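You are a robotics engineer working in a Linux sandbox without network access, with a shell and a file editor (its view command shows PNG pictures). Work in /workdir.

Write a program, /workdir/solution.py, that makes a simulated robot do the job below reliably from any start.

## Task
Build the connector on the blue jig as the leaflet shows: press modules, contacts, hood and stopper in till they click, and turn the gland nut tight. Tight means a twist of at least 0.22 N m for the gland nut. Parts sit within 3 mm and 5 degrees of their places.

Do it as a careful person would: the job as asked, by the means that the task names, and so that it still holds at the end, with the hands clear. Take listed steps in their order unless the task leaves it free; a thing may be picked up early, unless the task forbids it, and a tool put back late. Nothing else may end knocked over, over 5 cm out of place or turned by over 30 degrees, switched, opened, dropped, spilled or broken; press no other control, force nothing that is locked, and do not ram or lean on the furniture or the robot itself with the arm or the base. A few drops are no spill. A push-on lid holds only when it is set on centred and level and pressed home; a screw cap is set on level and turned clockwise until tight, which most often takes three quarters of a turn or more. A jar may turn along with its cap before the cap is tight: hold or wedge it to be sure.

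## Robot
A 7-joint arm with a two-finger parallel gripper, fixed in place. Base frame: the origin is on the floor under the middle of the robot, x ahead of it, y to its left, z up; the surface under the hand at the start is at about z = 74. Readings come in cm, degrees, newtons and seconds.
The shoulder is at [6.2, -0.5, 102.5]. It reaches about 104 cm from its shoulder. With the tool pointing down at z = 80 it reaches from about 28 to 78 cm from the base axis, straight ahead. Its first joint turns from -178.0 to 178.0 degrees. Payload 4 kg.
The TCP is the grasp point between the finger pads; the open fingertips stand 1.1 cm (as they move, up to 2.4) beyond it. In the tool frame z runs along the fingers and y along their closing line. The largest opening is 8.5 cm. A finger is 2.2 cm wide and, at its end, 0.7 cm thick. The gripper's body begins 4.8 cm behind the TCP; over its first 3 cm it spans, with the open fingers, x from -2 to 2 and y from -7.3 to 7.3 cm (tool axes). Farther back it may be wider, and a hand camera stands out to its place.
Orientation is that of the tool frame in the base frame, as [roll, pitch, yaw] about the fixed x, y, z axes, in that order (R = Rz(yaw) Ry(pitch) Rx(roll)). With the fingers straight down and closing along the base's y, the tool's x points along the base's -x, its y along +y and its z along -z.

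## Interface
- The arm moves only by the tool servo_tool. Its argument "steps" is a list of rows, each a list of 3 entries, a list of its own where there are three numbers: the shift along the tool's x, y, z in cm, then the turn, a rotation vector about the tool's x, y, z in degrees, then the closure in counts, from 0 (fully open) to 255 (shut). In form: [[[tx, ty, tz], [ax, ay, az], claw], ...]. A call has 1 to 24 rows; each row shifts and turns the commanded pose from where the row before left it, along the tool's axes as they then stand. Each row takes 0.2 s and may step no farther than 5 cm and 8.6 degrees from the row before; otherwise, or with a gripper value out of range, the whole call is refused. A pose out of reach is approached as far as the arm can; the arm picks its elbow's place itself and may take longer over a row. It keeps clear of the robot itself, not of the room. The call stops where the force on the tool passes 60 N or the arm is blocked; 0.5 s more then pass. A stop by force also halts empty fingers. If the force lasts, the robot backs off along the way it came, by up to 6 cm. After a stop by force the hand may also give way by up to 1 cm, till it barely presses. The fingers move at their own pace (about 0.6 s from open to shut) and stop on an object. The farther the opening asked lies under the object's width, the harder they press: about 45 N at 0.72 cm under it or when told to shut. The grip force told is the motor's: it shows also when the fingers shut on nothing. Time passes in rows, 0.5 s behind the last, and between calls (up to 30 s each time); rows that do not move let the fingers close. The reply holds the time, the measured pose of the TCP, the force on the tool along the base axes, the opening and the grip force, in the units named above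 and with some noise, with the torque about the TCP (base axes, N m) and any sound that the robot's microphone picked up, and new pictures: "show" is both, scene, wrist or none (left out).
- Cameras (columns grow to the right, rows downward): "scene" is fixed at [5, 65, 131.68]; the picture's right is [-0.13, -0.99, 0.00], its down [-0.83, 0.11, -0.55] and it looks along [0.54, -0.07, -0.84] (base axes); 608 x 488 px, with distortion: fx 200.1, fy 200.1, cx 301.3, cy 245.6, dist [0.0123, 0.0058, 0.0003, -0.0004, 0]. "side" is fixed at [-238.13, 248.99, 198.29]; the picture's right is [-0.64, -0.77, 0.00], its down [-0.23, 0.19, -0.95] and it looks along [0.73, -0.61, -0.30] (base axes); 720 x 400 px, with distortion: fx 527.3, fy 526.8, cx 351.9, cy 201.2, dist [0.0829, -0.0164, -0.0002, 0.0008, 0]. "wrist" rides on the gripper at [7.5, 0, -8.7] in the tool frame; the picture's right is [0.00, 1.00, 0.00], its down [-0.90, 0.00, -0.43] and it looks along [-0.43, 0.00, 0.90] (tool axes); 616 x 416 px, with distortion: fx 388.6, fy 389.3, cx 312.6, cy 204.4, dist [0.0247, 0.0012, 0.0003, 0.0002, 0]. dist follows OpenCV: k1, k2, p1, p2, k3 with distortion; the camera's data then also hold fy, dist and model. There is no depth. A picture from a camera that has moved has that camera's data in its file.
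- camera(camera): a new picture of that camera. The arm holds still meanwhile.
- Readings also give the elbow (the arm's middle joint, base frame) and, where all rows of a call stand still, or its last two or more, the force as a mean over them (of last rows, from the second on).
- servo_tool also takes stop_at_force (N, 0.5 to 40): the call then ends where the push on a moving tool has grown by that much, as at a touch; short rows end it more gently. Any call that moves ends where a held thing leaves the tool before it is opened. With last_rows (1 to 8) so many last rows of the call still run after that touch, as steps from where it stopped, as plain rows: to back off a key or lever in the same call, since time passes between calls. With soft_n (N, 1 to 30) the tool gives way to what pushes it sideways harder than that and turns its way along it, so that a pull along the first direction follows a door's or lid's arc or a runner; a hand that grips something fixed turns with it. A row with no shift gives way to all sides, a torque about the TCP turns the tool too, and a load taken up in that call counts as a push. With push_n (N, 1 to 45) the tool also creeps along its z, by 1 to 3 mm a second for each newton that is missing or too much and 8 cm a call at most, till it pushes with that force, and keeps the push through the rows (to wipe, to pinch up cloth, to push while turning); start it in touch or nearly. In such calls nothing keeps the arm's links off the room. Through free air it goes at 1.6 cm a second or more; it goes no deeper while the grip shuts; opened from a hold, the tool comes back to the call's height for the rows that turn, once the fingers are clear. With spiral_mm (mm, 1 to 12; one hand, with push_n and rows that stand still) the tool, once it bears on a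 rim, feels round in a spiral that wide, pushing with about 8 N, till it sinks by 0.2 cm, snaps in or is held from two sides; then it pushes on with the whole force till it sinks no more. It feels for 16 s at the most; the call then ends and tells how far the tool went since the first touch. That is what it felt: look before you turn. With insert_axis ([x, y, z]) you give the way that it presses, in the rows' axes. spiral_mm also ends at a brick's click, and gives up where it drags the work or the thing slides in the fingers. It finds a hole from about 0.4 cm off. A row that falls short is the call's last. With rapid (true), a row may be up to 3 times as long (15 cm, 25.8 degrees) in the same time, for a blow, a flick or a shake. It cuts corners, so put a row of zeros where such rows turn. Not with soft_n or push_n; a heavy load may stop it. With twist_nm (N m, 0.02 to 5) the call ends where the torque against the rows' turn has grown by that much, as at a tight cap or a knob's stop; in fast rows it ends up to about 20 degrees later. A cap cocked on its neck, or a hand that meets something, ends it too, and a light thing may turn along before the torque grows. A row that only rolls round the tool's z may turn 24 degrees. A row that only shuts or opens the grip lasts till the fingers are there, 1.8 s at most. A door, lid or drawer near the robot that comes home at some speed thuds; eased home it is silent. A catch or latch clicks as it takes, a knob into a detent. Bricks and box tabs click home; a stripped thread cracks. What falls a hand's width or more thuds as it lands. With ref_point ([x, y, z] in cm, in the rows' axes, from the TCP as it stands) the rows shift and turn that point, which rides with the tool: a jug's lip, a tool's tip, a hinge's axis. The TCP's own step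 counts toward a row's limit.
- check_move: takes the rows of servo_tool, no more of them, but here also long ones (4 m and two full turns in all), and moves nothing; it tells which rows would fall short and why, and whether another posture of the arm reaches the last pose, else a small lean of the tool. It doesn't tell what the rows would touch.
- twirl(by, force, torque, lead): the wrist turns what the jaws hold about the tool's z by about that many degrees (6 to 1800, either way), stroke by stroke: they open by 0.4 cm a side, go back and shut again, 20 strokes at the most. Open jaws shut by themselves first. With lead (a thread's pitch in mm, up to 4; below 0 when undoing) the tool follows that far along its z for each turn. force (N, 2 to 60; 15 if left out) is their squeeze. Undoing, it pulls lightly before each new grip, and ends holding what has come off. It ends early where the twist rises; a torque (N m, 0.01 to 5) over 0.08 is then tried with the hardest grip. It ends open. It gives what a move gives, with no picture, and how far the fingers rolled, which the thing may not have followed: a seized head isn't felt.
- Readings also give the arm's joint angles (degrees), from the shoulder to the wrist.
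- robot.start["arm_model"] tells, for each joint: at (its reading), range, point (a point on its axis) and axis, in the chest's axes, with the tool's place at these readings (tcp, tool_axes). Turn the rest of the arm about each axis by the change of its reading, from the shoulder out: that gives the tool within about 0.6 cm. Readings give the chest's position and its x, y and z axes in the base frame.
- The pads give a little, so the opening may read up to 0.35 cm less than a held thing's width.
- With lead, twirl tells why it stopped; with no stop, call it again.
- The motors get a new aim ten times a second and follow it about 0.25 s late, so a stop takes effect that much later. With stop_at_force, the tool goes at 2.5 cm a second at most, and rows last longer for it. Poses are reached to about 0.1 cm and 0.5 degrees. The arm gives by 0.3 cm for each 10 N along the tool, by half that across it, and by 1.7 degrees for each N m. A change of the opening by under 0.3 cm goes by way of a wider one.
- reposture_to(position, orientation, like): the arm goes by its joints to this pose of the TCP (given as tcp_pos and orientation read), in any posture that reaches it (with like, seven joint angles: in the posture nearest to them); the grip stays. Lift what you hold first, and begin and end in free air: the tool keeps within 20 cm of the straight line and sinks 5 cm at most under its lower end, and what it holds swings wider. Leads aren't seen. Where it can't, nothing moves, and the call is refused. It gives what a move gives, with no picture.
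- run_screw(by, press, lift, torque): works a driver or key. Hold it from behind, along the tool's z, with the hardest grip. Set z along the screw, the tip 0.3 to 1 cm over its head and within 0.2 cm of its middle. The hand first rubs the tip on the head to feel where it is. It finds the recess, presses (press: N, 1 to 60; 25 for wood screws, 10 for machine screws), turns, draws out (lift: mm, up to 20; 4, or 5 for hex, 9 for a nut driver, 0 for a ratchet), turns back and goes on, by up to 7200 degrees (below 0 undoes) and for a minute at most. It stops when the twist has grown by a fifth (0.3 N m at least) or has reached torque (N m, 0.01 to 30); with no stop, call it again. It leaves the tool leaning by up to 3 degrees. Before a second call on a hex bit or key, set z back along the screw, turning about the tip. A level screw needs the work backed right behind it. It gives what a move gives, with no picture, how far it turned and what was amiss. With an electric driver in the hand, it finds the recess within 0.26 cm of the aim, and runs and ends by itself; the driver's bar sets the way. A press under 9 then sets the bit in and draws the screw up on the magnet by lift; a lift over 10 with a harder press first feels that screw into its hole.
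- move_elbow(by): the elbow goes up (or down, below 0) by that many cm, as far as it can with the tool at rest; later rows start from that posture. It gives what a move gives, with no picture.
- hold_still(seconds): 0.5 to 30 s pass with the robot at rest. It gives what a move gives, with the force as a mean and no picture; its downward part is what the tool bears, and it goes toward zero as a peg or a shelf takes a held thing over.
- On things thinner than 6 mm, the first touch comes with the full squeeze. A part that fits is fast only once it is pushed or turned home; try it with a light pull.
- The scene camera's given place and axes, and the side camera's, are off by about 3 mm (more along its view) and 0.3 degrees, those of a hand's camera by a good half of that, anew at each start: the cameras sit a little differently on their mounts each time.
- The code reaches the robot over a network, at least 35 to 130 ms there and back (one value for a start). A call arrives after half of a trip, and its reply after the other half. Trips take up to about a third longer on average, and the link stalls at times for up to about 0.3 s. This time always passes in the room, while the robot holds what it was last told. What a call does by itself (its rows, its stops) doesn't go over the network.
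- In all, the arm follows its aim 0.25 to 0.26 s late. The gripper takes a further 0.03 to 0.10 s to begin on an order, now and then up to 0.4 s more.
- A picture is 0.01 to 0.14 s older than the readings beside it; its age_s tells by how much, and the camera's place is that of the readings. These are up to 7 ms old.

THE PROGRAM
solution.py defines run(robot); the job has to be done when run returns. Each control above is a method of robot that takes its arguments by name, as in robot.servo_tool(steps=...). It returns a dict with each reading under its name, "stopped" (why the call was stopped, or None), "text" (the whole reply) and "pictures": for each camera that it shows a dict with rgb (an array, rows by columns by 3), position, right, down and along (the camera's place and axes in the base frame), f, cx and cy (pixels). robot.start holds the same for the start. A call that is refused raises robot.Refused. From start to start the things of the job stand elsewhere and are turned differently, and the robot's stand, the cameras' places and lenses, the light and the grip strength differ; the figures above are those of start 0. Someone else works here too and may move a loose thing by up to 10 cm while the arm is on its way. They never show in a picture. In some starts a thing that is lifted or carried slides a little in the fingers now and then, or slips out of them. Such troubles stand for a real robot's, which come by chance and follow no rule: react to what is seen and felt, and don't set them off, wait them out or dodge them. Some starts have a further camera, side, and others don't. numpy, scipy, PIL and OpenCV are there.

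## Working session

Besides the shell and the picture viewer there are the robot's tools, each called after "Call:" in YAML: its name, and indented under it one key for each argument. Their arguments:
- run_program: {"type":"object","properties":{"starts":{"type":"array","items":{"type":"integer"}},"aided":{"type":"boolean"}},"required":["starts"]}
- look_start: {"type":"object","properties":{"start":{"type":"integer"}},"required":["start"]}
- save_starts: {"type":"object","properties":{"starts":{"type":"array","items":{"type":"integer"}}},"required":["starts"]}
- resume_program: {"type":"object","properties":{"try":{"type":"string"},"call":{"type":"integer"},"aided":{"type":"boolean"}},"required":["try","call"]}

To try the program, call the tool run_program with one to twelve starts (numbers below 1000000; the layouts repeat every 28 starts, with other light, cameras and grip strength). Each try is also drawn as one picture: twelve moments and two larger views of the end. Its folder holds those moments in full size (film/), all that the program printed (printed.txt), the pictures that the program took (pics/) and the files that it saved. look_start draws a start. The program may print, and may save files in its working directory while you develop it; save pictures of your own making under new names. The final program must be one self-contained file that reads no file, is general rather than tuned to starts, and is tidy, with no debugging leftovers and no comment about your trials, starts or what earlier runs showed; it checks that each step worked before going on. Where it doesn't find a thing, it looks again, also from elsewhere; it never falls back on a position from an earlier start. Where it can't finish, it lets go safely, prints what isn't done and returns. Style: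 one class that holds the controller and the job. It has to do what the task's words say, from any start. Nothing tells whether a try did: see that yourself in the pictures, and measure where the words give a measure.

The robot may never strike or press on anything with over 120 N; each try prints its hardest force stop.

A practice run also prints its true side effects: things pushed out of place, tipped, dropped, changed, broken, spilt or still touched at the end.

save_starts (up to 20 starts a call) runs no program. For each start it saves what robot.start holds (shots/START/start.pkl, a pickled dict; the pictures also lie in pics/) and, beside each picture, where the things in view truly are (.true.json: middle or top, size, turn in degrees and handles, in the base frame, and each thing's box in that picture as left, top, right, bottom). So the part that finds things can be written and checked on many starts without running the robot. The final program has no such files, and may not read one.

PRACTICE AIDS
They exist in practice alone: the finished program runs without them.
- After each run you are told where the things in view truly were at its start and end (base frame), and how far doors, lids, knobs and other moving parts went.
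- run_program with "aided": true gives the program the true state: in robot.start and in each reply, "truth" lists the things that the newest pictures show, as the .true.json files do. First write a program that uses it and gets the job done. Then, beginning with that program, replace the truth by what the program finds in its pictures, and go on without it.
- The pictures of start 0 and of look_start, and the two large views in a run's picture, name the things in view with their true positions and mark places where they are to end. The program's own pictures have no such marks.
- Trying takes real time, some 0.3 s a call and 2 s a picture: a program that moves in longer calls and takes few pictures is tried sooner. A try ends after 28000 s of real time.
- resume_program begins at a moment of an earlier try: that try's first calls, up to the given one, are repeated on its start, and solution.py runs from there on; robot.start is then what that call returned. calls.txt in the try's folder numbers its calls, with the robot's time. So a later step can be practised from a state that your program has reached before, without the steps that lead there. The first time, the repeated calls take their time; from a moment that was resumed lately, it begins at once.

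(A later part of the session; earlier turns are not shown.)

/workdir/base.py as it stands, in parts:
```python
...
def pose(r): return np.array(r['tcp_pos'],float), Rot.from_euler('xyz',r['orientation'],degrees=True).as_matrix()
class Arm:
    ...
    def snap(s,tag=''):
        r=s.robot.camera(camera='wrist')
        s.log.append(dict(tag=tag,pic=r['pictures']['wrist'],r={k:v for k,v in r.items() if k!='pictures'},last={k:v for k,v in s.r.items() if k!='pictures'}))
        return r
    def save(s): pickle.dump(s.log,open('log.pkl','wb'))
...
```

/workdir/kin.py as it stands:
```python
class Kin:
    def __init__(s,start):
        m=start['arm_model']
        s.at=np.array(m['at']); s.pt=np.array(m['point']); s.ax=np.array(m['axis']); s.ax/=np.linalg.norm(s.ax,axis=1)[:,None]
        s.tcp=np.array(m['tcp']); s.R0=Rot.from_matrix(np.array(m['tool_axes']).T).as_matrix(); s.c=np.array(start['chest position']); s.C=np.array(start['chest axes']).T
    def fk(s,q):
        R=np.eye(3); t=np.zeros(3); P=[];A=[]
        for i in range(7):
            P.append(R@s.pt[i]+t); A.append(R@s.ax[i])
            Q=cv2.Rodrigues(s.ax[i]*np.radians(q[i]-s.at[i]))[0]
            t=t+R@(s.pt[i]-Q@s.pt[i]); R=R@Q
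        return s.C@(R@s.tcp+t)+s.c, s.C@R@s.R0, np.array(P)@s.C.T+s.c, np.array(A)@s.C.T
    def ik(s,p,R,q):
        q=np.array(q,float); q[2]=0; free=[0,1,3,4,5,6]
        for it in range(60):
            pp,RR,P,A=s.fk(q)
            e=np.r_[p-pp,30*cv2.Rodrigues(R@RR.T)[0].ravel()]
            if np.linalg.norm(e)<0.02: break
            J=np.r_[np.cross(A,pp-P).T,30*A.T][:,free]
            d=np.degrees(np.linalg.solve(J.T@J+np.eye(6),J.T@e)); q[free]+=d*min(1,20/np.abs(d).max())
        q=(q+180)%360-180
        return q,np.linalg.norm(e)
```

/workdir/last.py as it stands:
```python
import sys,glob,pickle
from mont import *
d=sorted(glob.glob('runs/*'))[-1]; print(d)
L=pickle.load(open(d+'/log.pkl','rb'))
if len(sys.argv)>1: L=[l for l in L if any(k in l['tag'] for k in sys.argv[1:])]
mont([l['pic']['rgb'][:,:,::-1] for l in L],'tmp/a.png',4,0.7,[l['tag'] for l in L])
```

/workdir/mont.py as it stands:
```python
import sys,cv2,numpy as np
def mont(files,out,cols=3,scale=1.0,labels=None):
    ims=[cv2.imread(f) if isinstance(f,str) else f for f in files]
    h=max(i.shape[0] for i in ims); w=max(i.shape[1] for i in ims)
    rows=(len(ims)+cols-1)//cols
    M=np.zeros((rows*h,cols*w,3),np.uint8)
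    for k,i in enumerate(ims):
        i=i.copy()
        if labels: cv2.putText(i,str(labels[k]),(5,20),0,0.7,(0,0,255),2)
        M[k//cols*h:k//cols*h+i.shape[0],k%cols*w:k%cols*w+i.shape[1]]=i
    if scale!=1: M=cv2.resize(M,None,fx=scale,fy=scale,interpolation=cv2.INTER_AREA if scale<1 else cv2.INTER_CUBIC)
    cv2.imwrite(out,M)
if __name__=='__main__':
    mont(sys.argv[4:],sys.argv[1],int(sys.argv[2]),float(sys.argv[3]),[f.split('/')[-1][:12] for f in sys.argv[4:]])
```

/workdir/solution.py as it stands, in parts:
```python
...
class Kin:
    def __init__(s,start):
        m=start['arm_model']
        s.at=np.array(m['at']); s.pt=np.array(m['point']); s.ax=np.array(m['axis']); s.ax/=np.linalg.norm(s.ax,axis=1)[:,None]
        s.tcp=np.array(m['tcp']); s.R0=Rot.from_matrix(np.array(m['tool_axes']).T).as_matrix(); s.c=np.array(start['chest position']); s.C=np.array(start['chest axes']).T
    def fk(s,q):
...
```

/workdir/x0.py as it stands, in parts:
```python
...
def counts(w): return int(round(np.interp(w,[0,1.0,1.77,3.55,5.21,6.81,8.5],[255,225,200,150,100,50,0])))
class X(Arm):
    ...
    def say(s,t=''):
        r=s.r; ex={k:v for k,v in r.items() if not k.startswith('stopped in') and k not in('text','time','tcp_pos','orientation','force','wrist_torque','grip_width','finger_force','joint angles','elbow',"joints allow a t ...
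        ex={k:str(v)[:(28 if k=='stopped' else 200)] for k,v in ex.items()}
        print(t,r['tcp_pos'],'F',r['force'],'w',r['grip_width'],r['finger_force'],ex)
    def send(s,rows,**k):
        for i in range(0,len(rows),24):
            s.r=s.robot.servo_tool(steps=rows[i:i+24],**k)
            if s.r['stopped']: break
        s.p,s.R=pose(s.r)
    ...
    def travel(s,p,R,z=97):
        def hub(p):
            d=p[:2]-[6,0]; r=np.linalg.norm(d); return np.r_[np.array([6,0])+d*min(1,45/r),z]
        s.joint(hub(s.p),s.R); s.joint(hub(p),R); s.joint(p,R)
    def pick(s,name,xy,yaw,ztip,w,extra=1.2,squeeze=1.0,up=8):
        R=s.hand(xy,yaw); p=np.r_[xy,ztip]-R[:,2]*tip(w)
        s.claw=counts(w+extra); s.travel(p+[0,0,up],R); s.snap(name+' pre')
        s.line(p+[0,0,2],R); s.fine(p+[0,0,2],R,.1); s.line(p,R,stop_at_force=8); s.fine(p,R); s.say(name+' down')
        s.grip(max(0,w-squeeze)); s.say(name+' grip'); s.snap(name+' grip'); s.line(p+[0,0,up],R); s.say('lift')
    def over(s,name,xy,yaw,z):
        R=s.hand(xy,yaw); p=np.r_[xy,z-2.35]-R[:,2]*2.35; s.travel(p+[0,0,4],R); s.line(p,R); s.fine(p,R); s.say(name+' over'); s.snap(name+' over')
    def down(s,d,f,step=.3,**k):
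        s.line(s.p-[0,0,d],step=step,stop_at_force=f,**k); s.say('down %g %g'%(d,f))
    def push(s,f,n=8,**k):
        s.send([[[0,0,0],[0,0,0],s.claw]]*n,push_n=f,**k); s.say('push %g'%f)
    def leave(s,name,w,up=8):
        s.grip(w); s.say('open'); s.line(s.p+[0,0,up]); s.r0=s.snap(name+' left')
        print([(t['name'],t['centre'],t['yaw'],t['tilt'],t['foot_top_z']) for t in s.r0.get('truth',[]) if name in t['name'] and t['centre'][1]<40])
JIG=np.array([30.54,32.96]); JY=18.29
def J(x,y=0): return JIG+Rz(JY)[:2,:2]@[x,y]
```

View /workdir/tmp/a.png

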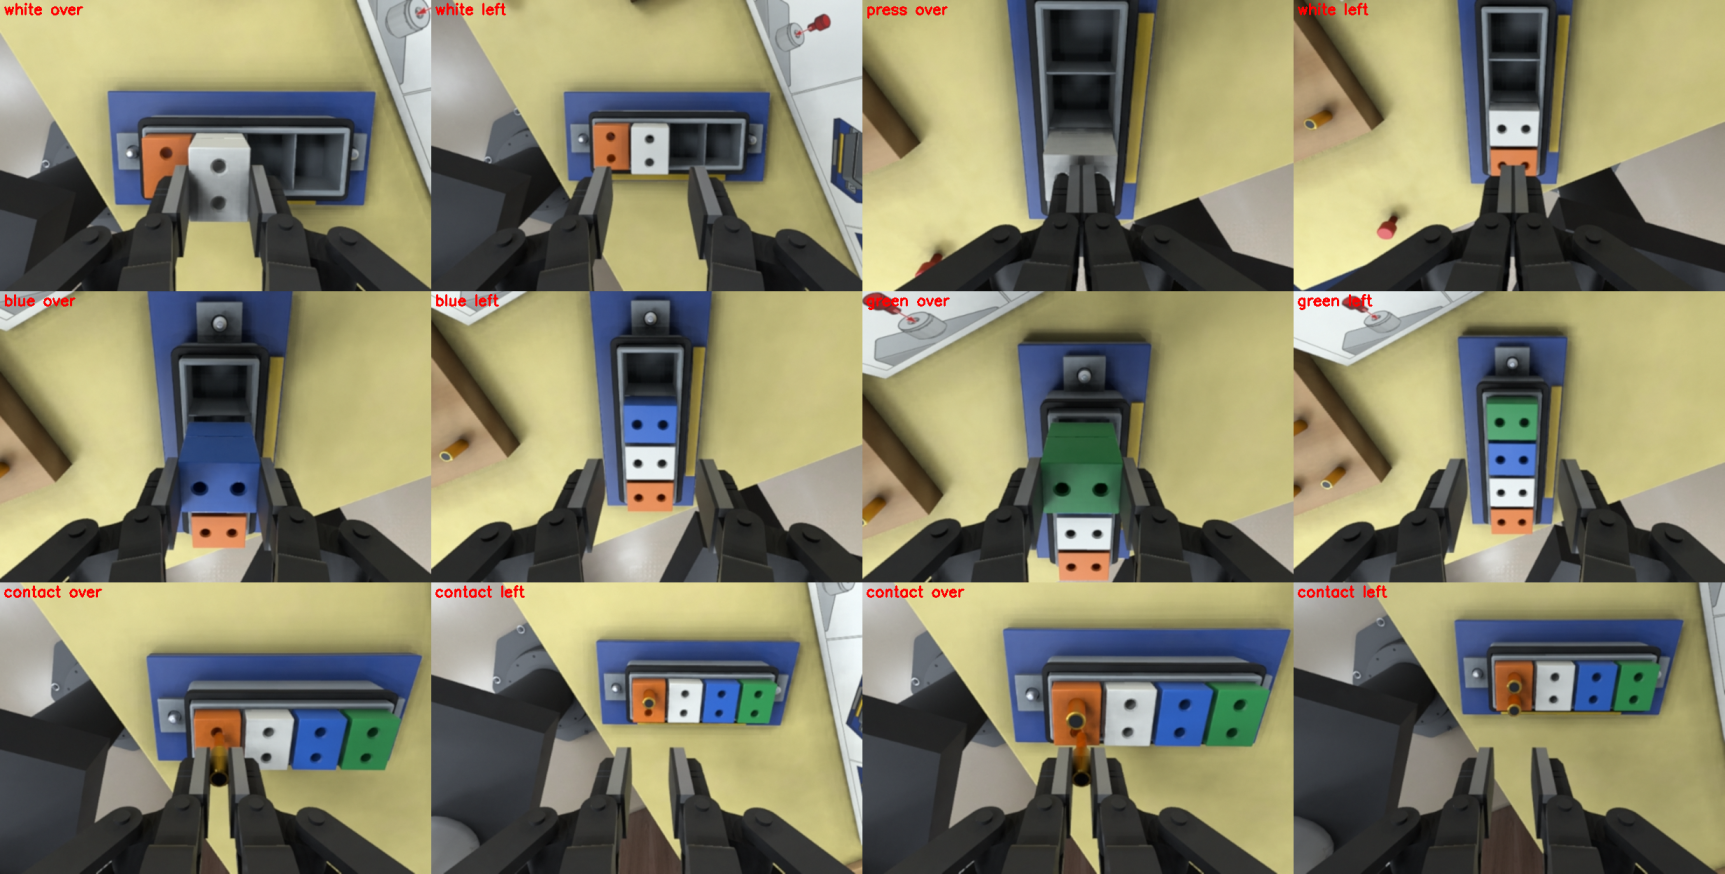

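```bash
cd /workdir
cat > e1.py <<'E'
def run(robot):
    a=X(robot,counts(1.8))
    def tv(p,R,z=102): X.travel(a,p,R,z)
    a.travel=tv
    try:
        a.lean=22; a.pick('hood',[77.6,15.7],-35.85,80.2,5.3,1.6,up=6)
        a.over('hood',J(0),JY,83.3+4+2.35); a.down(6,6); ax=list(a.R.T@[0,0,-1]); a.push(25,spiral_mm=4,insert_axis=ax); a.leave('hood',7)
        a.lean=0; a.pick('grommet',[21.03,66.41],-48.7,78.6,1.7,up=6)
        a.over('grommet',J(0),JY,86.9+1.9+2.4); a.down(3,4);a.down(1,4); a.leave('grommet',2.8)
        a.pick('nut',[26.18,60.55],-48.7,77.6,3.5)
        a.over('nut',J(0),JY,87.8+.9+2.3); a.down(3,4); a.down(1,4); a.snap('nut on')
        a.r=robot.twirl(by=720,force=20,torque=0.3,lead=1.5); print(a.r['text']); a.p,a.R=pose(a.r); a.leave('nut',4.8)
    finally: a.save()
E
cat base.py kin.py x0.py e1.py > solution.py; tail -2 runs/012_start2/calls.txt
```

```text
345 444.8 s servo_tool
346 444.9 s camera
```

Call:
resume_program:
  try: "012_start2"
  call: 345
  aided: true

```text
start 2: the program ran to its end; ended at 656 s after 106 calls; force stops 0; side effects: none; picture: runs/013_start2/film.png
truly, at the start (base frame, cm): connector jig middle [30.6, 32.9, 75.4], turned 18.0 degrees; connector housing middle [72.2, 8.5, 78.1], turned -36.0 degrees; housing gasket middle [67.2, 1.6, 76.5], turned -36.0 degrees; orange module middle [29.0, 65.6, 79.0], turned -89.0 degrees; white module middle [25.0, 69.8, 79.0], turned -49.0 degrees; blue module middle [35.3, 58.1, 79.0], turned -49.0 degrees; green module middle [28.4, 55.5, 79.0], turned -135.0 degrees; connector hood middle [77.3, 15.5, 80.2], turned -36.0 degrees; gland nut middle [26.2, 60.5, 78.0], turned -49.0 degrees; connector shell rest middle [72.2, 8.5, 75.1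], turned -36.0 degrees; connector leaflet middle [54.4, 40.2, 87.3], turned -45.0 degrees
truly, at the end (base frame, cm): connector jig middle [30.7, 32.5, 75.4], turned 18.0 degrees; connector housing middle [30.7, 32.5, 77.3], turned 18.0 degrees; housing gasket middle [30.8, 32.5, 78.1], turned 18.0 degrees; rubber grommet middle [30.6, 33.3, 87.9], turned -179.0 degrees; white module middle [29.2, 32.0, 78.3], turned 18.0 degrees; power contact middle [20.2, 51.7, 76.7], turned -48.0 degrees; power contact middle [24.1, 55.2, 76.7], turned -48.0 degrees; green module middle [35.2, 34.0, 78.3], turned -162.0 degrees; connector hood middle [30.7, 32.5, 82.5], turned 19.0 degrees; gland nut middle [30.4, 33.0, 88.4], turned -161.0 degrees; connector leaflet middle [54.6, 40.5, 87.3], turned -46.0 degrees; connector parts block middle [24.3, 58.9, 75.6], turned -48.0 degrees
hood down [76.96, 16.08, 82.09] F [-0.3, -0.5, 0.0] w 6.98 0.1 {}
hood grip [76.94, 16.1, 82.09] F [-0.9, 0.6, 0.1] w 5.3 27.4 {}
lift [76.97, 16.09, 88.0] F [-0.6, 0.4, -3.0] w 5.3 27.5 {}
hood over [29.73, 32.68, 89.46] F [0.5, -0.4, -3.6] w 5.3 27.7 {}
down 6 6 [29.82, 32.7, 84.42] F [-0.8, -0.4, -4.6] w 5.3 27.5 {'stopped': 'stopped in row 18: the force', 'heard': 'snap'}
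push 25 [30.08, 32.04, 84.38] F [-3.1, 7.5, 2.9] w 5.3 27.3 {'the tool went since the first touch': '[0.25, -0.69, 0.0]'}
open [30.07, 32.07, 84.38] F [0.2, -0.1, -0.3] w 7.04 0.0 {}
[('connector hood', [30.7, 32.5, 82.5], 19.0, 0, [78.5, 86.6])]
grommet down [21.12, 66.36, 81.01] F [-0.2, 0.4, -0.3] w 2.88 0.1 {}
grommet grip [21.11, 66.36, 81.02] F [0.2, 0.6, 0.7] w 1.72 24.4 {}
lift [21.01, 66.35, 86.99] F [-0.6, 0.9, -0.2] w 1.72 24.6 {}
grommet over [30.54, 32.94, 91.2] F [0.6, 0.5, -0.6] w 1.72 23.7 {}
down 3 4 [30.44, 33.04, 90.85] F [-0.5, 0.2, 0.9] w 1.72 24.2 {'stopped': 'stopped in row 4: the force '}
down 1 4 [30.43, 33.03, 90.85] F [-0.2, 0.6, 0.5] w 1.72 24.3 {'stopped': 'stopped in row 2: the force '}
open [30.42, 33.0, 90.84] F [0.9, 0.7, 0.3] w 2.84 0.0 {}
[('rubber grommet', [30.5, 33.1, 87.9], -140.0, 0, [86.6, 89.3])]
nut down [26.2, 60.58, 79.89] F [-0.4, 1.3, 0.4] w 4.73 0.0 {}
nut grip [26.19, 60.58, 79.87] F [0.0, -0.4, -0.6] w 3.49 25.8 {}
lift [26.1, 60.37, 87.94] F [-0.6, -0.5, -0.5] w 3.49 25.6 {}
nut over [30.53, 32.98, 90.99] F [-0.2, 0.1, -0.5] w 3.49 24.7 {}
down 3 4 [30.52, 32.97, 90.29] F [0.1, -0.2, -0.2] w 3.49 24.9 {'stopped': 'stopped in row 5: the force '}
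down 1 4 [30.52, 32.98, 90.29] F [-0.2, -0.4, -0.2] w 3.49 25.0 {'stopped': 'stopped in row 2: the force '}
time: 653.4
tcp_pos: [30.3, 32.95, 90.25]
orientation: [179.9, -0.1, -161.5]
force: [-0.4, 0.3, -0.6]
mean force: [0.18, 0.01, 0.21]
wrist_torque: [-0.03, 0.01, 0.0]
grip_width: 5.21
finger_force: 0.1
joint angles: [97.8, 37.1, 68.7, 107.5, -39.0, 63.4, -175.3]
elbow: [3.25, 25.56, 135.71]
chest position: [0.01, 0.01, 102.48]
chest axes: [[1.0, 0.0, 0.0], [0.0, 1.0, 0.0], [0.0, 0.0, 1.0]]
fingers rolled: 720.0
strokes: 5
open [30.29, 32.95, 90.25] F [-0.8, -0.1, -0.1] w 4.82 0.1 {}
[('gland nut', [30.4, 33.0, 88.4], -161.0, 0, [87.1, 89.7])]
```

```bash
cd /workdir; python3 last.py over left on; head -20 $(ls -d runs/* | tail -1)/printed.txt | grep -v -e open
```

```text
runs/013_start2
hood down [76.96, 16.08, 82.09] F [-0.3, -0.5, 0.0] w 6.98 0.1 {}
hood grip [76.94, 16.1, 82.09] F [-0.9, 0.6, 0.1] w 5.3 27.4 {}
lift [76.97, 16.09, 88.0] F [-0.6, 0.4, -3.0] w 5.3 27.5 {}
hood over [29.73, 32.68, 89.46] F [0.5, -0.4, -3.6] w 5.3 27.7 {}
down 6 6 [29.82, 32.7, 84.42] F [-0.8, -0.4, -4.6] w 5.3 27.5 {'stopped': 'stopped in row 18: the force', 'heard': 'snap'}
push 25 [30.08, 32.04, 84.38] F [-3.1, 7.5, 2.9] w 5.3 27.3 {'the tool went since the first touch': '[0.25, -0.69, 0.0]'}
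[('connector hood', [30.7, 32.5, 82.5], 19.0, 0, [78.5, 86.6])]
grommet down [21.12, 66.36, 81.01] F [-0.2, 0.4, -0.3] w 2.88 0.1 {}
grommet grip [21.11, 66.36, 81.02] F [0.2, 0.6, 0.7] w 1.72 24.4 {}
lift [21.01, 66.35, 86.99] F [-0.6, 0.9, -0.2] w 1.72 24.6 {}
grommet over [30.54, 32.94, 91.2] F [0.6, 0.5, -0.6] w 1.72 23.7 {}
down 3 4 [30.44, 33.04, 90.85] F [-0.5, 0.2, 0.9] w 1.72 24.2 {'stopped': 'stopped in row 4: the force '}
down 1 4 [30.43, 33.03, 90.85] F [-0.2, 0.6, 0.5] w 1.72 24.3 {'stopped': 'stopped in row 2: the force '}
[('rubber grommet', [30.5, 33.1, 87.9], -140.0, 0, [86.6, 89.3])]
nut down [26.2, 60.58, 79.89] F [-0.4, 1.3, 0.4] w 4.73 0.0 {}
nut grip [26.19, 60.58, 79.87] F [0.0, -0.4, -0.6] w 3.49 25.8 {}
lift [26.1, 60.37, 87.94] F [-0.6, -0.5, -0.5] w 3.49 25.6 {}
nut over [30.53, 32.98, 90.99] F [-0.2, 0.1, -0.5] w 3.49 24.7 {}
```

View /workdir/tmp/a.png

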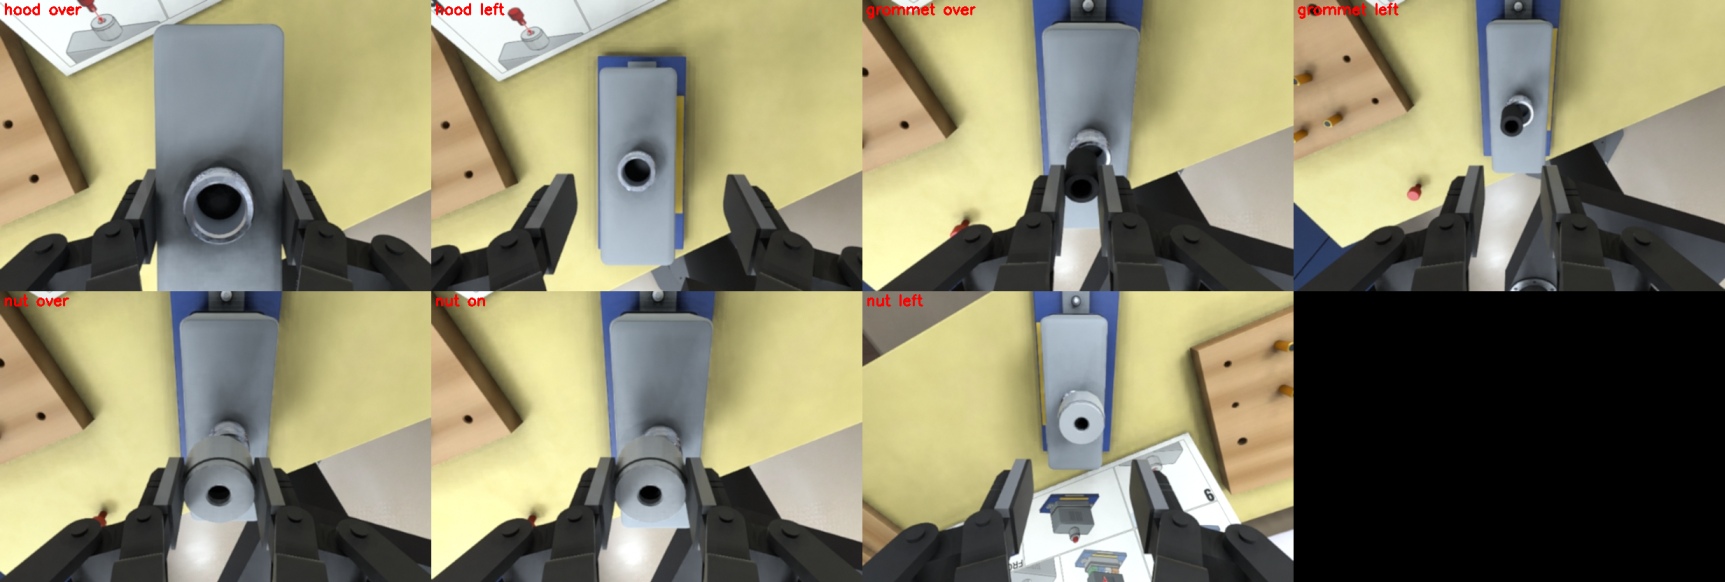

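```bash
cd /workdir; grep -n camera runs/013_start2/calls.txt | tail -12 | head -5 | tr '\n' ' '; cat > e1.py <<'E'
def run(robot):
    a=X(robot,counts(7))
    JIG[:]=[30.72,32.52]
    def tv(p,R,z=102): X.travel(a,p,R,z)
    a.travel=tv
    try:
        a.lean=0; a.pick('grommet',[21.06,66.43],-48.7,78.6,1.7,up=6)
        a.over('grommet',J(0),JY,86.9+1.9+2.4); a.down(3,4); a.push(6,spiral_mm=3); a.leave('grommet',2.8)
        a.pick('nut',[26.2,60.57],-48.7,77.6,3.5)
        a.over('nut',J(0),JY,87.8+.9+2.3); a.down(3,4); a.down(1,4); a.snap('nut on')
        for i in range(12):
            a.send([[[0,0,0],[0,0,-20 if i==0 else 20],a.claw]]*(7 if i==0 else 2 if i<8 else 0) or [[[0,0,0],[0,0,0],a.claw]],push_n=5,twist_nm=.3); a.say(str(a.r['wrist_torque'])+str(a.r['joint angles'][6]))
            if a.r['stopped'] or i==7: break
        a.r=robot.twirl(by=1080,force=25,torque=0.3,lead=2); print(a.r['text'][-200:]); a.say(); a.p,a.R=pose(a.r); a.leave('nut',4.8)
    finally: a.save()
E
cat base.py kin.py x0.py e1.py > solution.py
```

```text
363:363 467.9 s camera 377:377 485.9 s camera 382:382 510.8 s camera 390:390 526.6 s camera 400:400 535.8 s camera 
```

Call:
resume_program:
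  try: "013_start2"
  call: 381
  aided: true

```text
start 2: the program ran to its end; ended at 708 s after 86 calls; force stops 0; side effects: none; picture: runs/014_start2/film.png
truly, at the start (base frame, cm): connector jig middle [30.6, 32.9, 75.4], turned 18.0 degrees; connector housing middle [72.2, 8.5, 78.1], turned -36.0 degrees; housing gasket middle [67.2, 1.6, 76.5], turned -36.0 degrees; orange module middle [29.0, 65.6, 79.0], turned -89.0 degrees; white module middle [25.0, 69.8, 79.0], turned -49.0 degrees; blue module middle [35.3, 58.1, 79.0], turned -49.0 degrees; green module middle [28.4, 55.5, 79.0], turned -135.0 degrees; connector hood middle [77.3, 15.5, 80.2], turned -36.0 degrees; gland nut middle [26.2, 60.5, 78.0], turned -49.0 degrees; connector shell rest middle [72.2, 8.5, 75.1], turned -36.0 degrees; connector leaflet middle [54.4, 40.2, 87.3], turned -45.0 degrees
truly, at the end (base frame, cm): connector jig middle [30.6, 32.0, 75.4], turned 19.0 degrees; connector housing middle [30.6, 32.0, 77.3], turned 19.0 degrees; housing gasket middle [30.7, 32.0, 78.1], turned 19.0 degrees; rubber grommet middle [30.6, 32.0, 86.3], turned 19.0 degrees; power contact middle [20.2, 51.7, 76.7], turned -48.0 degrees; connector hood middle [30.6, 32.0, 82.5], turned 19.0 degrees; gland nut middle [30.6, 32.0, 87.1], turned 5.0 degrees; connector leaflet middle [54.6, 40.5, 87.3], turned -46.0 degrees; connector parts block middle [24.3, 58.9, 75.6], turned -48.0 degrees
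grommet down [21.03, 66.51, 80.95] F [0.5, -0.6, -0.1] w 2.88 0.1 {}
grommet grip [21.04, 66.5, 80.94] F [-0.6, 0.4, -0.4] w 1.72 24.9 {}
lift [21.04, 66.53, 87.03] F [0.1, -0.6, -1.3] w 1.72 24.8 {}
grommet over [30.72, 32.47, 91.25] F [0.8, -0.9, -0.3] w 1.72 24.7 {}
down 3 4 [30.76, 32.6, 90.79] F [-0.9, -0.9, 0.6] w 1.72 24.7 {'stopped': 'stopped in row 4: the force '}
push 6 [30.82, 32.7, 90.51] F [-3.9, -3.0, 8.5] w 1.68 23.9 {'the tool went since the first touch': '[0.07, 0.09, -0.28]'}
open [30.84, 32.68, 90.51] F [0.5, 0.5, 0.3] w 2.78 0.0 {}
[('rubber grommet', [30.7, 32.6, 87.9], -149.0, 0, [86.6, 89.3])]
nut down [26.24, 60.6, 79.94] F [0.3, -0.2, -0.2] w 4.71 0.1 {}
nut grip [26.23, 60.59, 79.92] F [-0.2, 0.3, 0.8] w 3.48 24.7 {}
lift [26.26, 60.58, 87.91] F [-0.4, -0.9, -1.3] w 3.48 24.8 {}
nut over [30.74, 32.48, 90.93] F [0.1, -0.2, -0.3] w 3.48 25.3 {}
down 3 4 [30.77, 32.51, 90.28] F [-0.1, -0.8, -0.2] w 3.48 25.4 {'stopped': 'stopped in row 4: the force '}
down 1 4 [30.77, 32.5, 90.28] F [0.1, 1.0, 0.4] w 3.48 25.4 {'stopped': 'stopped in row 2: the force '}
[0.01, 0.01, 0.0]78.0 [30.8, 32.5, 90.27] F [0.2, -1.4, 6.8] w 3.48 25.4 {}
[-0.01, -0.04, -0.01]45.2 [30.69, 32.64, 90.29] F [0.7, 1.5, 6.3] w 3.48 25.7 {}
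[0.04, -0.05, -0.01]11.3 [30.8, 32.63, 90.31] F [0.6, 2.0, 4.1] w 3.48 25.4 {}
[0.02, -0.06, 0.03]-22.9 [30.91, 32.63, 90.3] F [1.7, 1.4, 3.8] w 3.48 24.8 {}
[-0.08, -0.1, -0.01]-57.7 [30.91, 32.6, 90.32] F [1.7, 0.5, 5.6] w 3.48 25.4 {}
[-0.04, -0.05, -0.02]-92.5 [30.76, 32.51, 90.32] F [0.5, -1.2, 3.7] w 3.48 25.7 {}
[0.02, 0.01, 0.02]-128.0 [30.73, 32.5, 90.05] F [0.7, -0.7, 0.8] w 3.48 25.6 {}
[-0.12, 0.0, 0.01]-162.4 [30.84, 32.51, 89.74] F [0.7, -0.8, 4.9] w 3.48 25.0 {}
.8, 80.7, 109.4, -48.0, 69.9, -175.4]
elbow: [1.33, 29.65, 132.28]
chest position: [0.01, 0.01, 102.48]
chest axes: [[1.0, 0.0, 0.0], [0.0, 1.0, 0.0], [0.0, 0.0, 1.0]]
fingers rolled: 770.0
strokes: 5
 [30.61, 32.0, 89.71] F [-0.3, -0.6, 0.8] w 5.2 0.0 {'fingers rolled': '770.0', 'strokes': '5'}
open [30.61, 32.0, 89.71] F [-0.9, -0.1, 0.3] w 4.79 0.0 {}
[('gland nut', [30.6, 32.0, 87.1], 5.0, 0, [85.8, 88.4])]
```

```bash
cd /workdir; python3 last.py over left on; head -9 $(ls -d runs/* | tail -1)/printed.txt | grep -v -e open
```

```text
runs/014_start2
grommet down [21.03, 66.51, 80.95] F [0.5, -0.6, -0.1] w 2.88 0.1 {}
grommet grip [21.04, 66.5, 80.94] F [-0.6, 0.4, -0.4] w 1.72 24.9 {}
lift [21.04, 66.53, 87.03] F [0.1, -0.6, -1.3] w 1.72 24.8 {}
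grommet over [30.72, 32.47, 91.25] F [0.8, -0.9, -0.3] w 1.72 24.7 {}
down 3 4 [30.76, 32.6, 90.79] F [-0.9, -0.9, 0.6] w 1.72 24.7 {'stopped': 'stopped in row 4: the force '}
push 6 [30.82, 32.7, 90.51] F [-3.9, -3.0, 8.5] w 1.68 23.9 {'the tool went since the first touch': '[0.07, 0.09, -0.28]'}
[('rubber grommet', [30.7, 32.6, 87.9], -149.0, 0, [86.6, 89.3])]
nut down [26.24, 60.6, 79.94] F [0.3, -0.2, -0.2] w 4.71 0.1 {}
```

View /workdir/tmp/a.png

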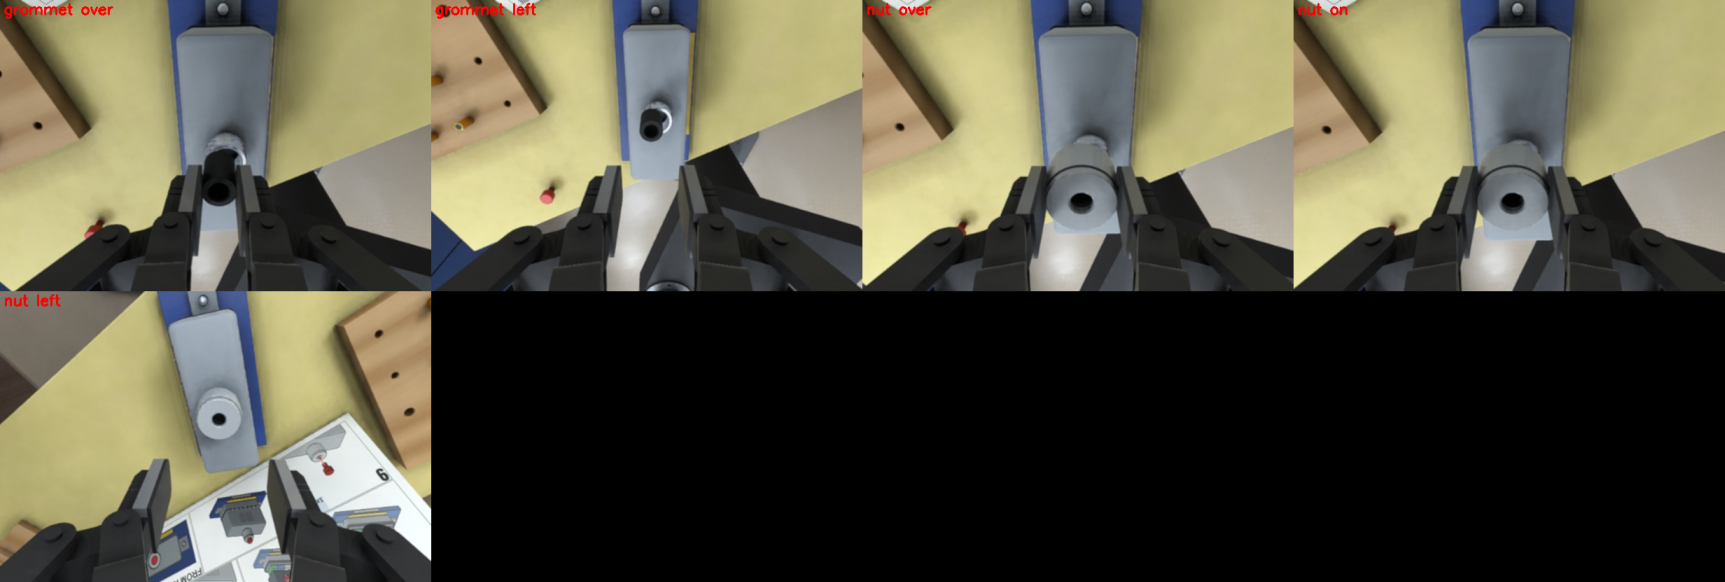

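```bash
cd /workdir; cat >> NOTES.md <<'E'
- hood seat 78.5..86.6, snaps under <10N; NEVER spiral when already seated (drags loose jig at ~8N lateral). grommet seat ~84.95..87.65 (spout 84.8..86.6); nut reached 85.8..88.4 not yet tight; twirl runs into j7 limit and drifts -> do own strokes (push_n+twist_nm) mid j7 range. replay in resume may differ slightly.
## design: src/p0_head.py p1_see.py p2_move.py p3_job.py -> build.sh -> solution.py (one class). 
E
mkdir -p src; cat > src/p0_head.py <<'E'
"""Builds the modular connector on its jig, as the leaflet shows.

All seeing is done with the wrist camera: parts are found by colour and outline and then fitted to the
edges in the pictures. Lengths are in cm, angles in degrees, poses are 4 x 4 matrices in the base frame.
"""
from collections import namedtuple
from itertools import permutations, product
from types import SimpleNamespace

import cv2
import numpy as np
from scipy.spatial.transform import Rotation

# A prism is an upright rounded rectangle: middle x, y, half sizes a, b, corner radius, foot and top.
Prism = namedtuple("Prism", "x y a b r z0 z1")
# An outline is what a prism draws in a picture. side: 1 for a body, -1 for an opening in one.
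# dark: 1 where the prism is darker than what is round it, -1 where lighter. bevel: radius of its edges.
Outline = namedtuple("Outline", "prism side dark bevel", defaults=(1, 0, 0.0))
# A kind of thing: colour, solids, outlines, spots that show the colour, heights over the table at which
# it may stand, the turn after which it looks the same (0: round), and the grid on which it is sought.
Kind = namedtuple("Kind", "colour solids outlines spots levels period step")


def box(a, b, z0, z1, x=0.0, y=0.0, r=0.0):
    return Prism(x, y, a, b, r, z0, z1)


def disc(r, z0, z1, x=0.0, y=0.0):
    return Prism(x, y, r, r, r, z0, z1)


def grid(xs, ys, z):
    return np.array([(x, y, z) for x in xs for y in ys], float)


def ring(r, z):
    turns = np.arange(8) * np.pi / 4
    return np.c_[r * np.cos(turns), r * np.sin(turns), np.full(8, z)]


def module(colour):
    holes = [Outline(disc(0.32, 4.55, 4.55, y=y), dark=1) for y in (-HOLE_Y, HOLE_Y)]
    return Kind(colour, [box(1.42, 1.82, 0, 4.6)], [Outline(box(1.42, 1.82, 0, 4.6), bevel=0.04)] + holes,
                grid((-1, 1), (-1.4, -0.5, 0.5, 1.4), 4.6), (BLOCK_TOP, 0), 180, 0.2)


BLOCK_TOP, RAIL_TOP, JIG_TOP = 2.7, 2.2, 1.4
PIN_X, CELL_PITCH, HOLE_Y, CONTACT_PITCH = 8.1, 3.09, 0.9, 5.2
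COLOURS = ("orange", "white", "blue", "green")
KINDS = {
    "jig": Kind("blue",
                [box(10, 4.5, 0, 1.4), box(6, 0.47, 1.4, 1.7, y=-3.87),
                 disc(0.4, 1.4, 2.8, -PIN_X), disc(0.4, 1.4, 2.8, PIN_X)],
                [Outline(box(10, 4.5, 0, 1.4), bevel=0.1), Outline(box(6, 0.47, 1.4, 1.7, y=-3.87), dark=-1)],
                grid((-9, -5, 0, 5, 9), (-2.5, 0, 3.7), 1.4), (0,), 360, 0.4),
    "housing": Kind("grey",
                    [box(6.9, 2.7, 0, 2.4, r=0.6), box(6.48, 2.18, 2.4, 3.8), box(9.3, 1.3, 0, 0.5)],
                    [Outline(box(6.19, 1.86, 3.75, 3.75), dark=1),
                     Outline(box(6.9, 2.7, 0, 2.4, r=0.6), bevel=0.1), Outline(box(9.3, 1.3, 0, 0.5))]
                    + [Outline(disc(0.44, 0.5, 0.5, x)) for x in (-PIN_X, PIN_X)],
                    grid((-6, -3, 0, 3, 6), (-2, 2), 3.8), (RAIL_TOP, 0, 0.7), 180, 0.3),
    "gasket": Kind("black",
                   [box(7, 0.28, 0, 0.7, y=y) for y in (-2.52, 2.52)]
                   + [box(0.25, 2.8, 0, 0.7, x) for x in (-6.77, 6.77)],
                   [Outline(box(7.03, 2.81, 0, 0.7, r=0.7), dark=1, bevel=0.15),
                    Outline(box(6.53, 2.25, 0, 0.7, r=0.2), side=-1, dark=-1, bevel=0.15)],
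                   np.r_[grid((-6, -3, 0, 3, 6), (-2.53, 2.53), 0.6), grid((-6.78, 6.78), (-1, 1), 0.6)],
                   (RAIL_TOP, 0), 180, 0.25),
    "hood": Kind("grey", [box(6.9, 2.65, 0, 6.3, r=0.6), disc(1.25, 6.3, 8.05)],
                 [Outline(box(6.9, 2.65, 0, 6.3, r=0.6), bevel=0.3), Outline(disc(0.89, 8.0, 8.0), dark=1),
                  Outline(disc(1.25, 6.3, 8.05))],
                 grid((-6, -4.5, -3, 3, 4.5, 6), (-2, 0, 2), 6.3), (RAIL_TOP, 0, 0.7), 180, 0.35),
    "contact": Kind("gold", [disc(0.5, 2.2, 4.4), disc(0.27, 0, 2.2)],
                    [Outline(disc(0.5, 2.2, 4.4), bevel=0.08), Outline(disc(0.335, 4.4, 4.4), dark=1),
                     Outline(disc(0.27, 0, 2.2))],
                    ring(0.43, 4.38), (BLOCK_TOP - 2.2,), 0, 0.08),
    "grommet": Kind("black", [disc(0.85, 0, 2.7)], [Outline(disc(0.85, 0, 2.7), dark=1, bevel=0.08)],
                    ring(0.6, 2.7), (BLOCK_TOP, 0), 0, 0.15),
    "nut": Kind("grey", [disc(1.75, 0, 2.6)],
                [Outline(disc(1.75, 0, 2.6), bevel=0.3), Outline(disc(0.5, 2.58, 2.58), dark=1)],
                ring(1.1, 2.6), (BLOCK_TOP, 0), 0, 0.15),
    "stopper": Kind("red", [disc(0.9, 1.4, 2.6), disc(0.45, 0, 1.4)],
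                    [Outline(disc(0.9, 1.4, 2.6), bevel=0.12), Outline(disc(0.45, 0, 1.4))],
                    ring(0.55, 2.6), (0, BLOCK_TOP), 0, 0.15),
    "block": Kind("wood", [box(10.5, 10.5, 0, BLOCK_TOP)], [Outline(box(10.5, 10.5, 0, BLOCK_TOP), bevel=0.1)],
                  grid((-9.5, -5, 0, 5, 9.5), (-9.5, -5, 0, 5, 9.5), BLOCK_TOP), (0,), 90, 0.5),
    "rest": Kind("wood", [box(10.5, 11.8, 0, 1)] + [box(0.6, 11.8, 1, RAIL_TOP, x) for x in (-4, 4)],
                 [Outline(box(10.5, 11.8, 0, 1), bevel=0.05)],
                 grid((-9.8, -5, 0, 5, 9.8), (-11, -4.3, 4.3, 11), 1), (0,), 180, 0.5),
    **{colour: module(colour) for colour in COLOURS},
}
# The leaflet's own frame lies in its sheet, with the origin in the middle of the bottom edge.
SHEET_WIDTH, SHEET_HEIGHT, SHEET_SLOPE = 42.0, 30.3, 60.0
KINDS["leaflet"] = Kind("paper", [box(SHEET_WIDTH / 2, SHEET_HEIGHT / 2, -17, 0, y=SHEET_HEIGHT / 2)],
                        [Outline(box(SHEET_WIDTH / 2, SHEET_HEIGHT / 2, 0, 0, y=SHEET_HEIGHT / 2))],
                        grid(np.linspace(-19.5, 19.5, 8), (0.4, 5, 11, 17, 23, 28.5), 0), (0,), 360, 0.8)

# Colours as ranges of hue, saturation, and brightness next to the table's.
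SHADES = {
    "table": ((42, 75), (0.22, 0.68), (0.4, 9)), "wood": ((14, 40), (0.25, 0.66), (0.3, 9)),
    "orange": ((8, 32), (0.6, 1), (0.4, 9)), "gold": ((24, 62), (0.45, 1), (0.3, 9)),
    "red": ((-20, 9), (0.38, 1), (0.3, 9)), "green": ((105, 170), (0.3, 1), (0.2, 9)),
    "blue": ((205, 250), (0.33, 1), (0.2, 9)), "grey": ((-999, 999), (0, 0.3), (0.38, 9)),
    "white": ((-999, 999), (0, 0.2), (0.7, 9)), "paper": ((-999, 999), (0, 0.2), (0.6, 9)),
    "black": ((-999, 999), (0, 0.45), (0, 0.45)),
}
TABLE_TINT = np.array([1.0, 0.96, 0.56])


def shift(x=0.0, y=0.0, z=0.0):
    pose = np.eye(4)
    pose[:3, 3] = x, y, z
    return pose


def turn(x=0.0, y=0.0, z=0.0):
    """The pose that turns by a rotation vector."""
    pose = np.eye(4)
    pose[:3, :3] = cv2.Rodrigues(np.radians([x, y, z]))[0]
    return pose


def turn_of(pose):
    return Rotation.from_matrix(pose[:3, :3]).as_rotvec(degrees=True)


def nudge(six):
    return shift(*six[:3]) @ turn(*six[3:])


def carry(pose, points):
    return points @ pose[:3, :3].T + pose[:3, 3]


def heading(vector):
    return np.degrees(np.arctan2(vector[1], vector[0]))


def wrap(angle, period=360):
    return (angle + period / 2) % period - period / 2


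def unit(vectors):
    return vectors / np.maximum(np.linalg.norm(vectors, axis=-1, keepdims=True), 1e-9)


def apart(a, b):
    return np.linalg.norm(a[:3, 3] - b[:3, 3])


def distance(prism, points):
    """Signed distance of points, given in the prism's frame, from its surface."""
    u = np.abs(points[..., 0] - prism.x) - prism.a + prism.r
    v = np.abs(points[..., 1] - prism.y) - prism.b + prism.r
    flat = np.hypot(np.maximum(u, 0), np.maximum(v, 0)) + np.minimum(np.maximum(u, v), 0) - prism.r
    high = np.maximum(prism.z0 - points[..., 2], points[..., 2] - prism.z1)
    return np.hypot(np.maximum(flat, 0), np.maximum(high, 0)) + np.minimum(np.maximum(flat, high), 0)


def corners(prism):
    return np.array(list(product((prism.x - prism.a, prism.x + prism.a), (prism.y - prism.b, prism.y + prism.b),
                                 (prism.z0, prism.z1))))


def border(prism, gap):
    """Points round a prism, about gap apart and at height 0, with their outward normals."""
    a, b, r = prism.a - prism.r, prism.b - prism.r, prism.r
    if a + b < 1e-6:
        turns = np.linspace(0, 2 * np.pi, int(np.clip(9 * r / gap, 12, 28)), endpoint=False)
        normals = np.c_[np.cos(turns), np.sin(turns), 0 * turns]
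        return r * normals + (prism.x, prism.y, 0), normals
    points, normals = [], []
    for sign in (-1, 1):
        for half, across, (i, j) in ((a, prism.b, (0, 1)), (b, prism.a, (1, 0))):
            count = int(np.clip(2 * half / gap, 3, 22))
            side, normal = np.zeros((2, count, 3))
            side[:, i] = ((np.arange(count) + 0.5) * 2 / count - 1) * half
            side[:, j], normal[:, j] = sign * across, sign
            points.append(side)
            normals.append(normal)
    return np.concatenate(points) + (prism.x, prism.y, 0), np.concatenate(normals)


def fingertip(opening):
    """How far the fingertips stand beyond the TCP."""
    return np.sqrt(5.715 ** 2 - (opening / 2 - 0.6) ** 2) - 3.32


inverse = np.linalg.inv
DOWN = np.diag([1.0, -1, -1, 1])
CAMERA = shift(7.5, 0, -8.7) @ turn(y=-25.46) @ turn(z=90)


class Trouble(Exception):
    """A step did not work out."""


class ConnectorBuilder:
    """The controller and the job."""

    def __init__(self, robot):
        self.robot = robot
        self.arm = robot.start["arm_model"]
        self.chest = shift(*robot.start["chest position"])
        self.chest[:3, :3] = np.array(robot.start["chest axes"]).T
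        self.shoulder = carry(self.chest, np.array(self.arm["point"][0]))
        self.mount = CAMERA
        self.balance = np.ones(3)
        self.table_z = 74.0
        self.table = None
        self.room = []
        self.things = {}
        self.built = []
        self.held = None
        self.claw = 0
        self.clicked = False
        self.take(robot.start)

E
cat > src/p1_see.py <<'E'
    # ---------------------------------------------------------------- pictures

    def snap(self):
        """A picture from the wrist, with what is needed to measure in it."""
        picture = self.robot.camera(camera="wrist")["pictures"]["wrist"]
        return self.view_of(picture)

    def view_of(self, picture):
        view = SimpleNamespace(picture=picture, tool=self.tool, opening=self.reading["grip_width"], shades={},
                               image=cv2.GaussianBlur(picture["rgb"].astype(np.float32), (0, 0), 0.6))
        view.past_fingers = self.free_mask(view, [(view.tool, self.fingers(view.opening, 0.12))])
        view.free = view.past_fingers
        if self.held:
            view.free = view.free & self.free_mask(view, [(view.tool @ self.held.grip, self.held.kind.solids)])
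        on_table = self.shade(view, "table", 1.0)
        grey = view.image[..., 0]
        view.level = np.median(grey[on_table]) if on_table.mean() > 0.03 else np.percentile(grey[view.free], 75)
        view.shades = {}
        return view

    @staticmethod
    def fingers(opening, pad=0.0):
        """The fingers and their links as prisms in the tool frame."""
        tip, half = fingertip(opening), opening / 2
        parts = ((1.1, 0, 0.75, 0, 3.8), (0.9, 0.5, 1.35, 0.6, 3.8), (1.4, 0.2, 2.1, 3.2, 4.6),
                 (1.95, 0.1, 3.2, 4.0, 7.5))
        return [box(a + pad, (outer - inner) / 2 + pad, tip - high - pad, tip - low + pad,
                    y=sign * (half + (outer + inner) / 2))
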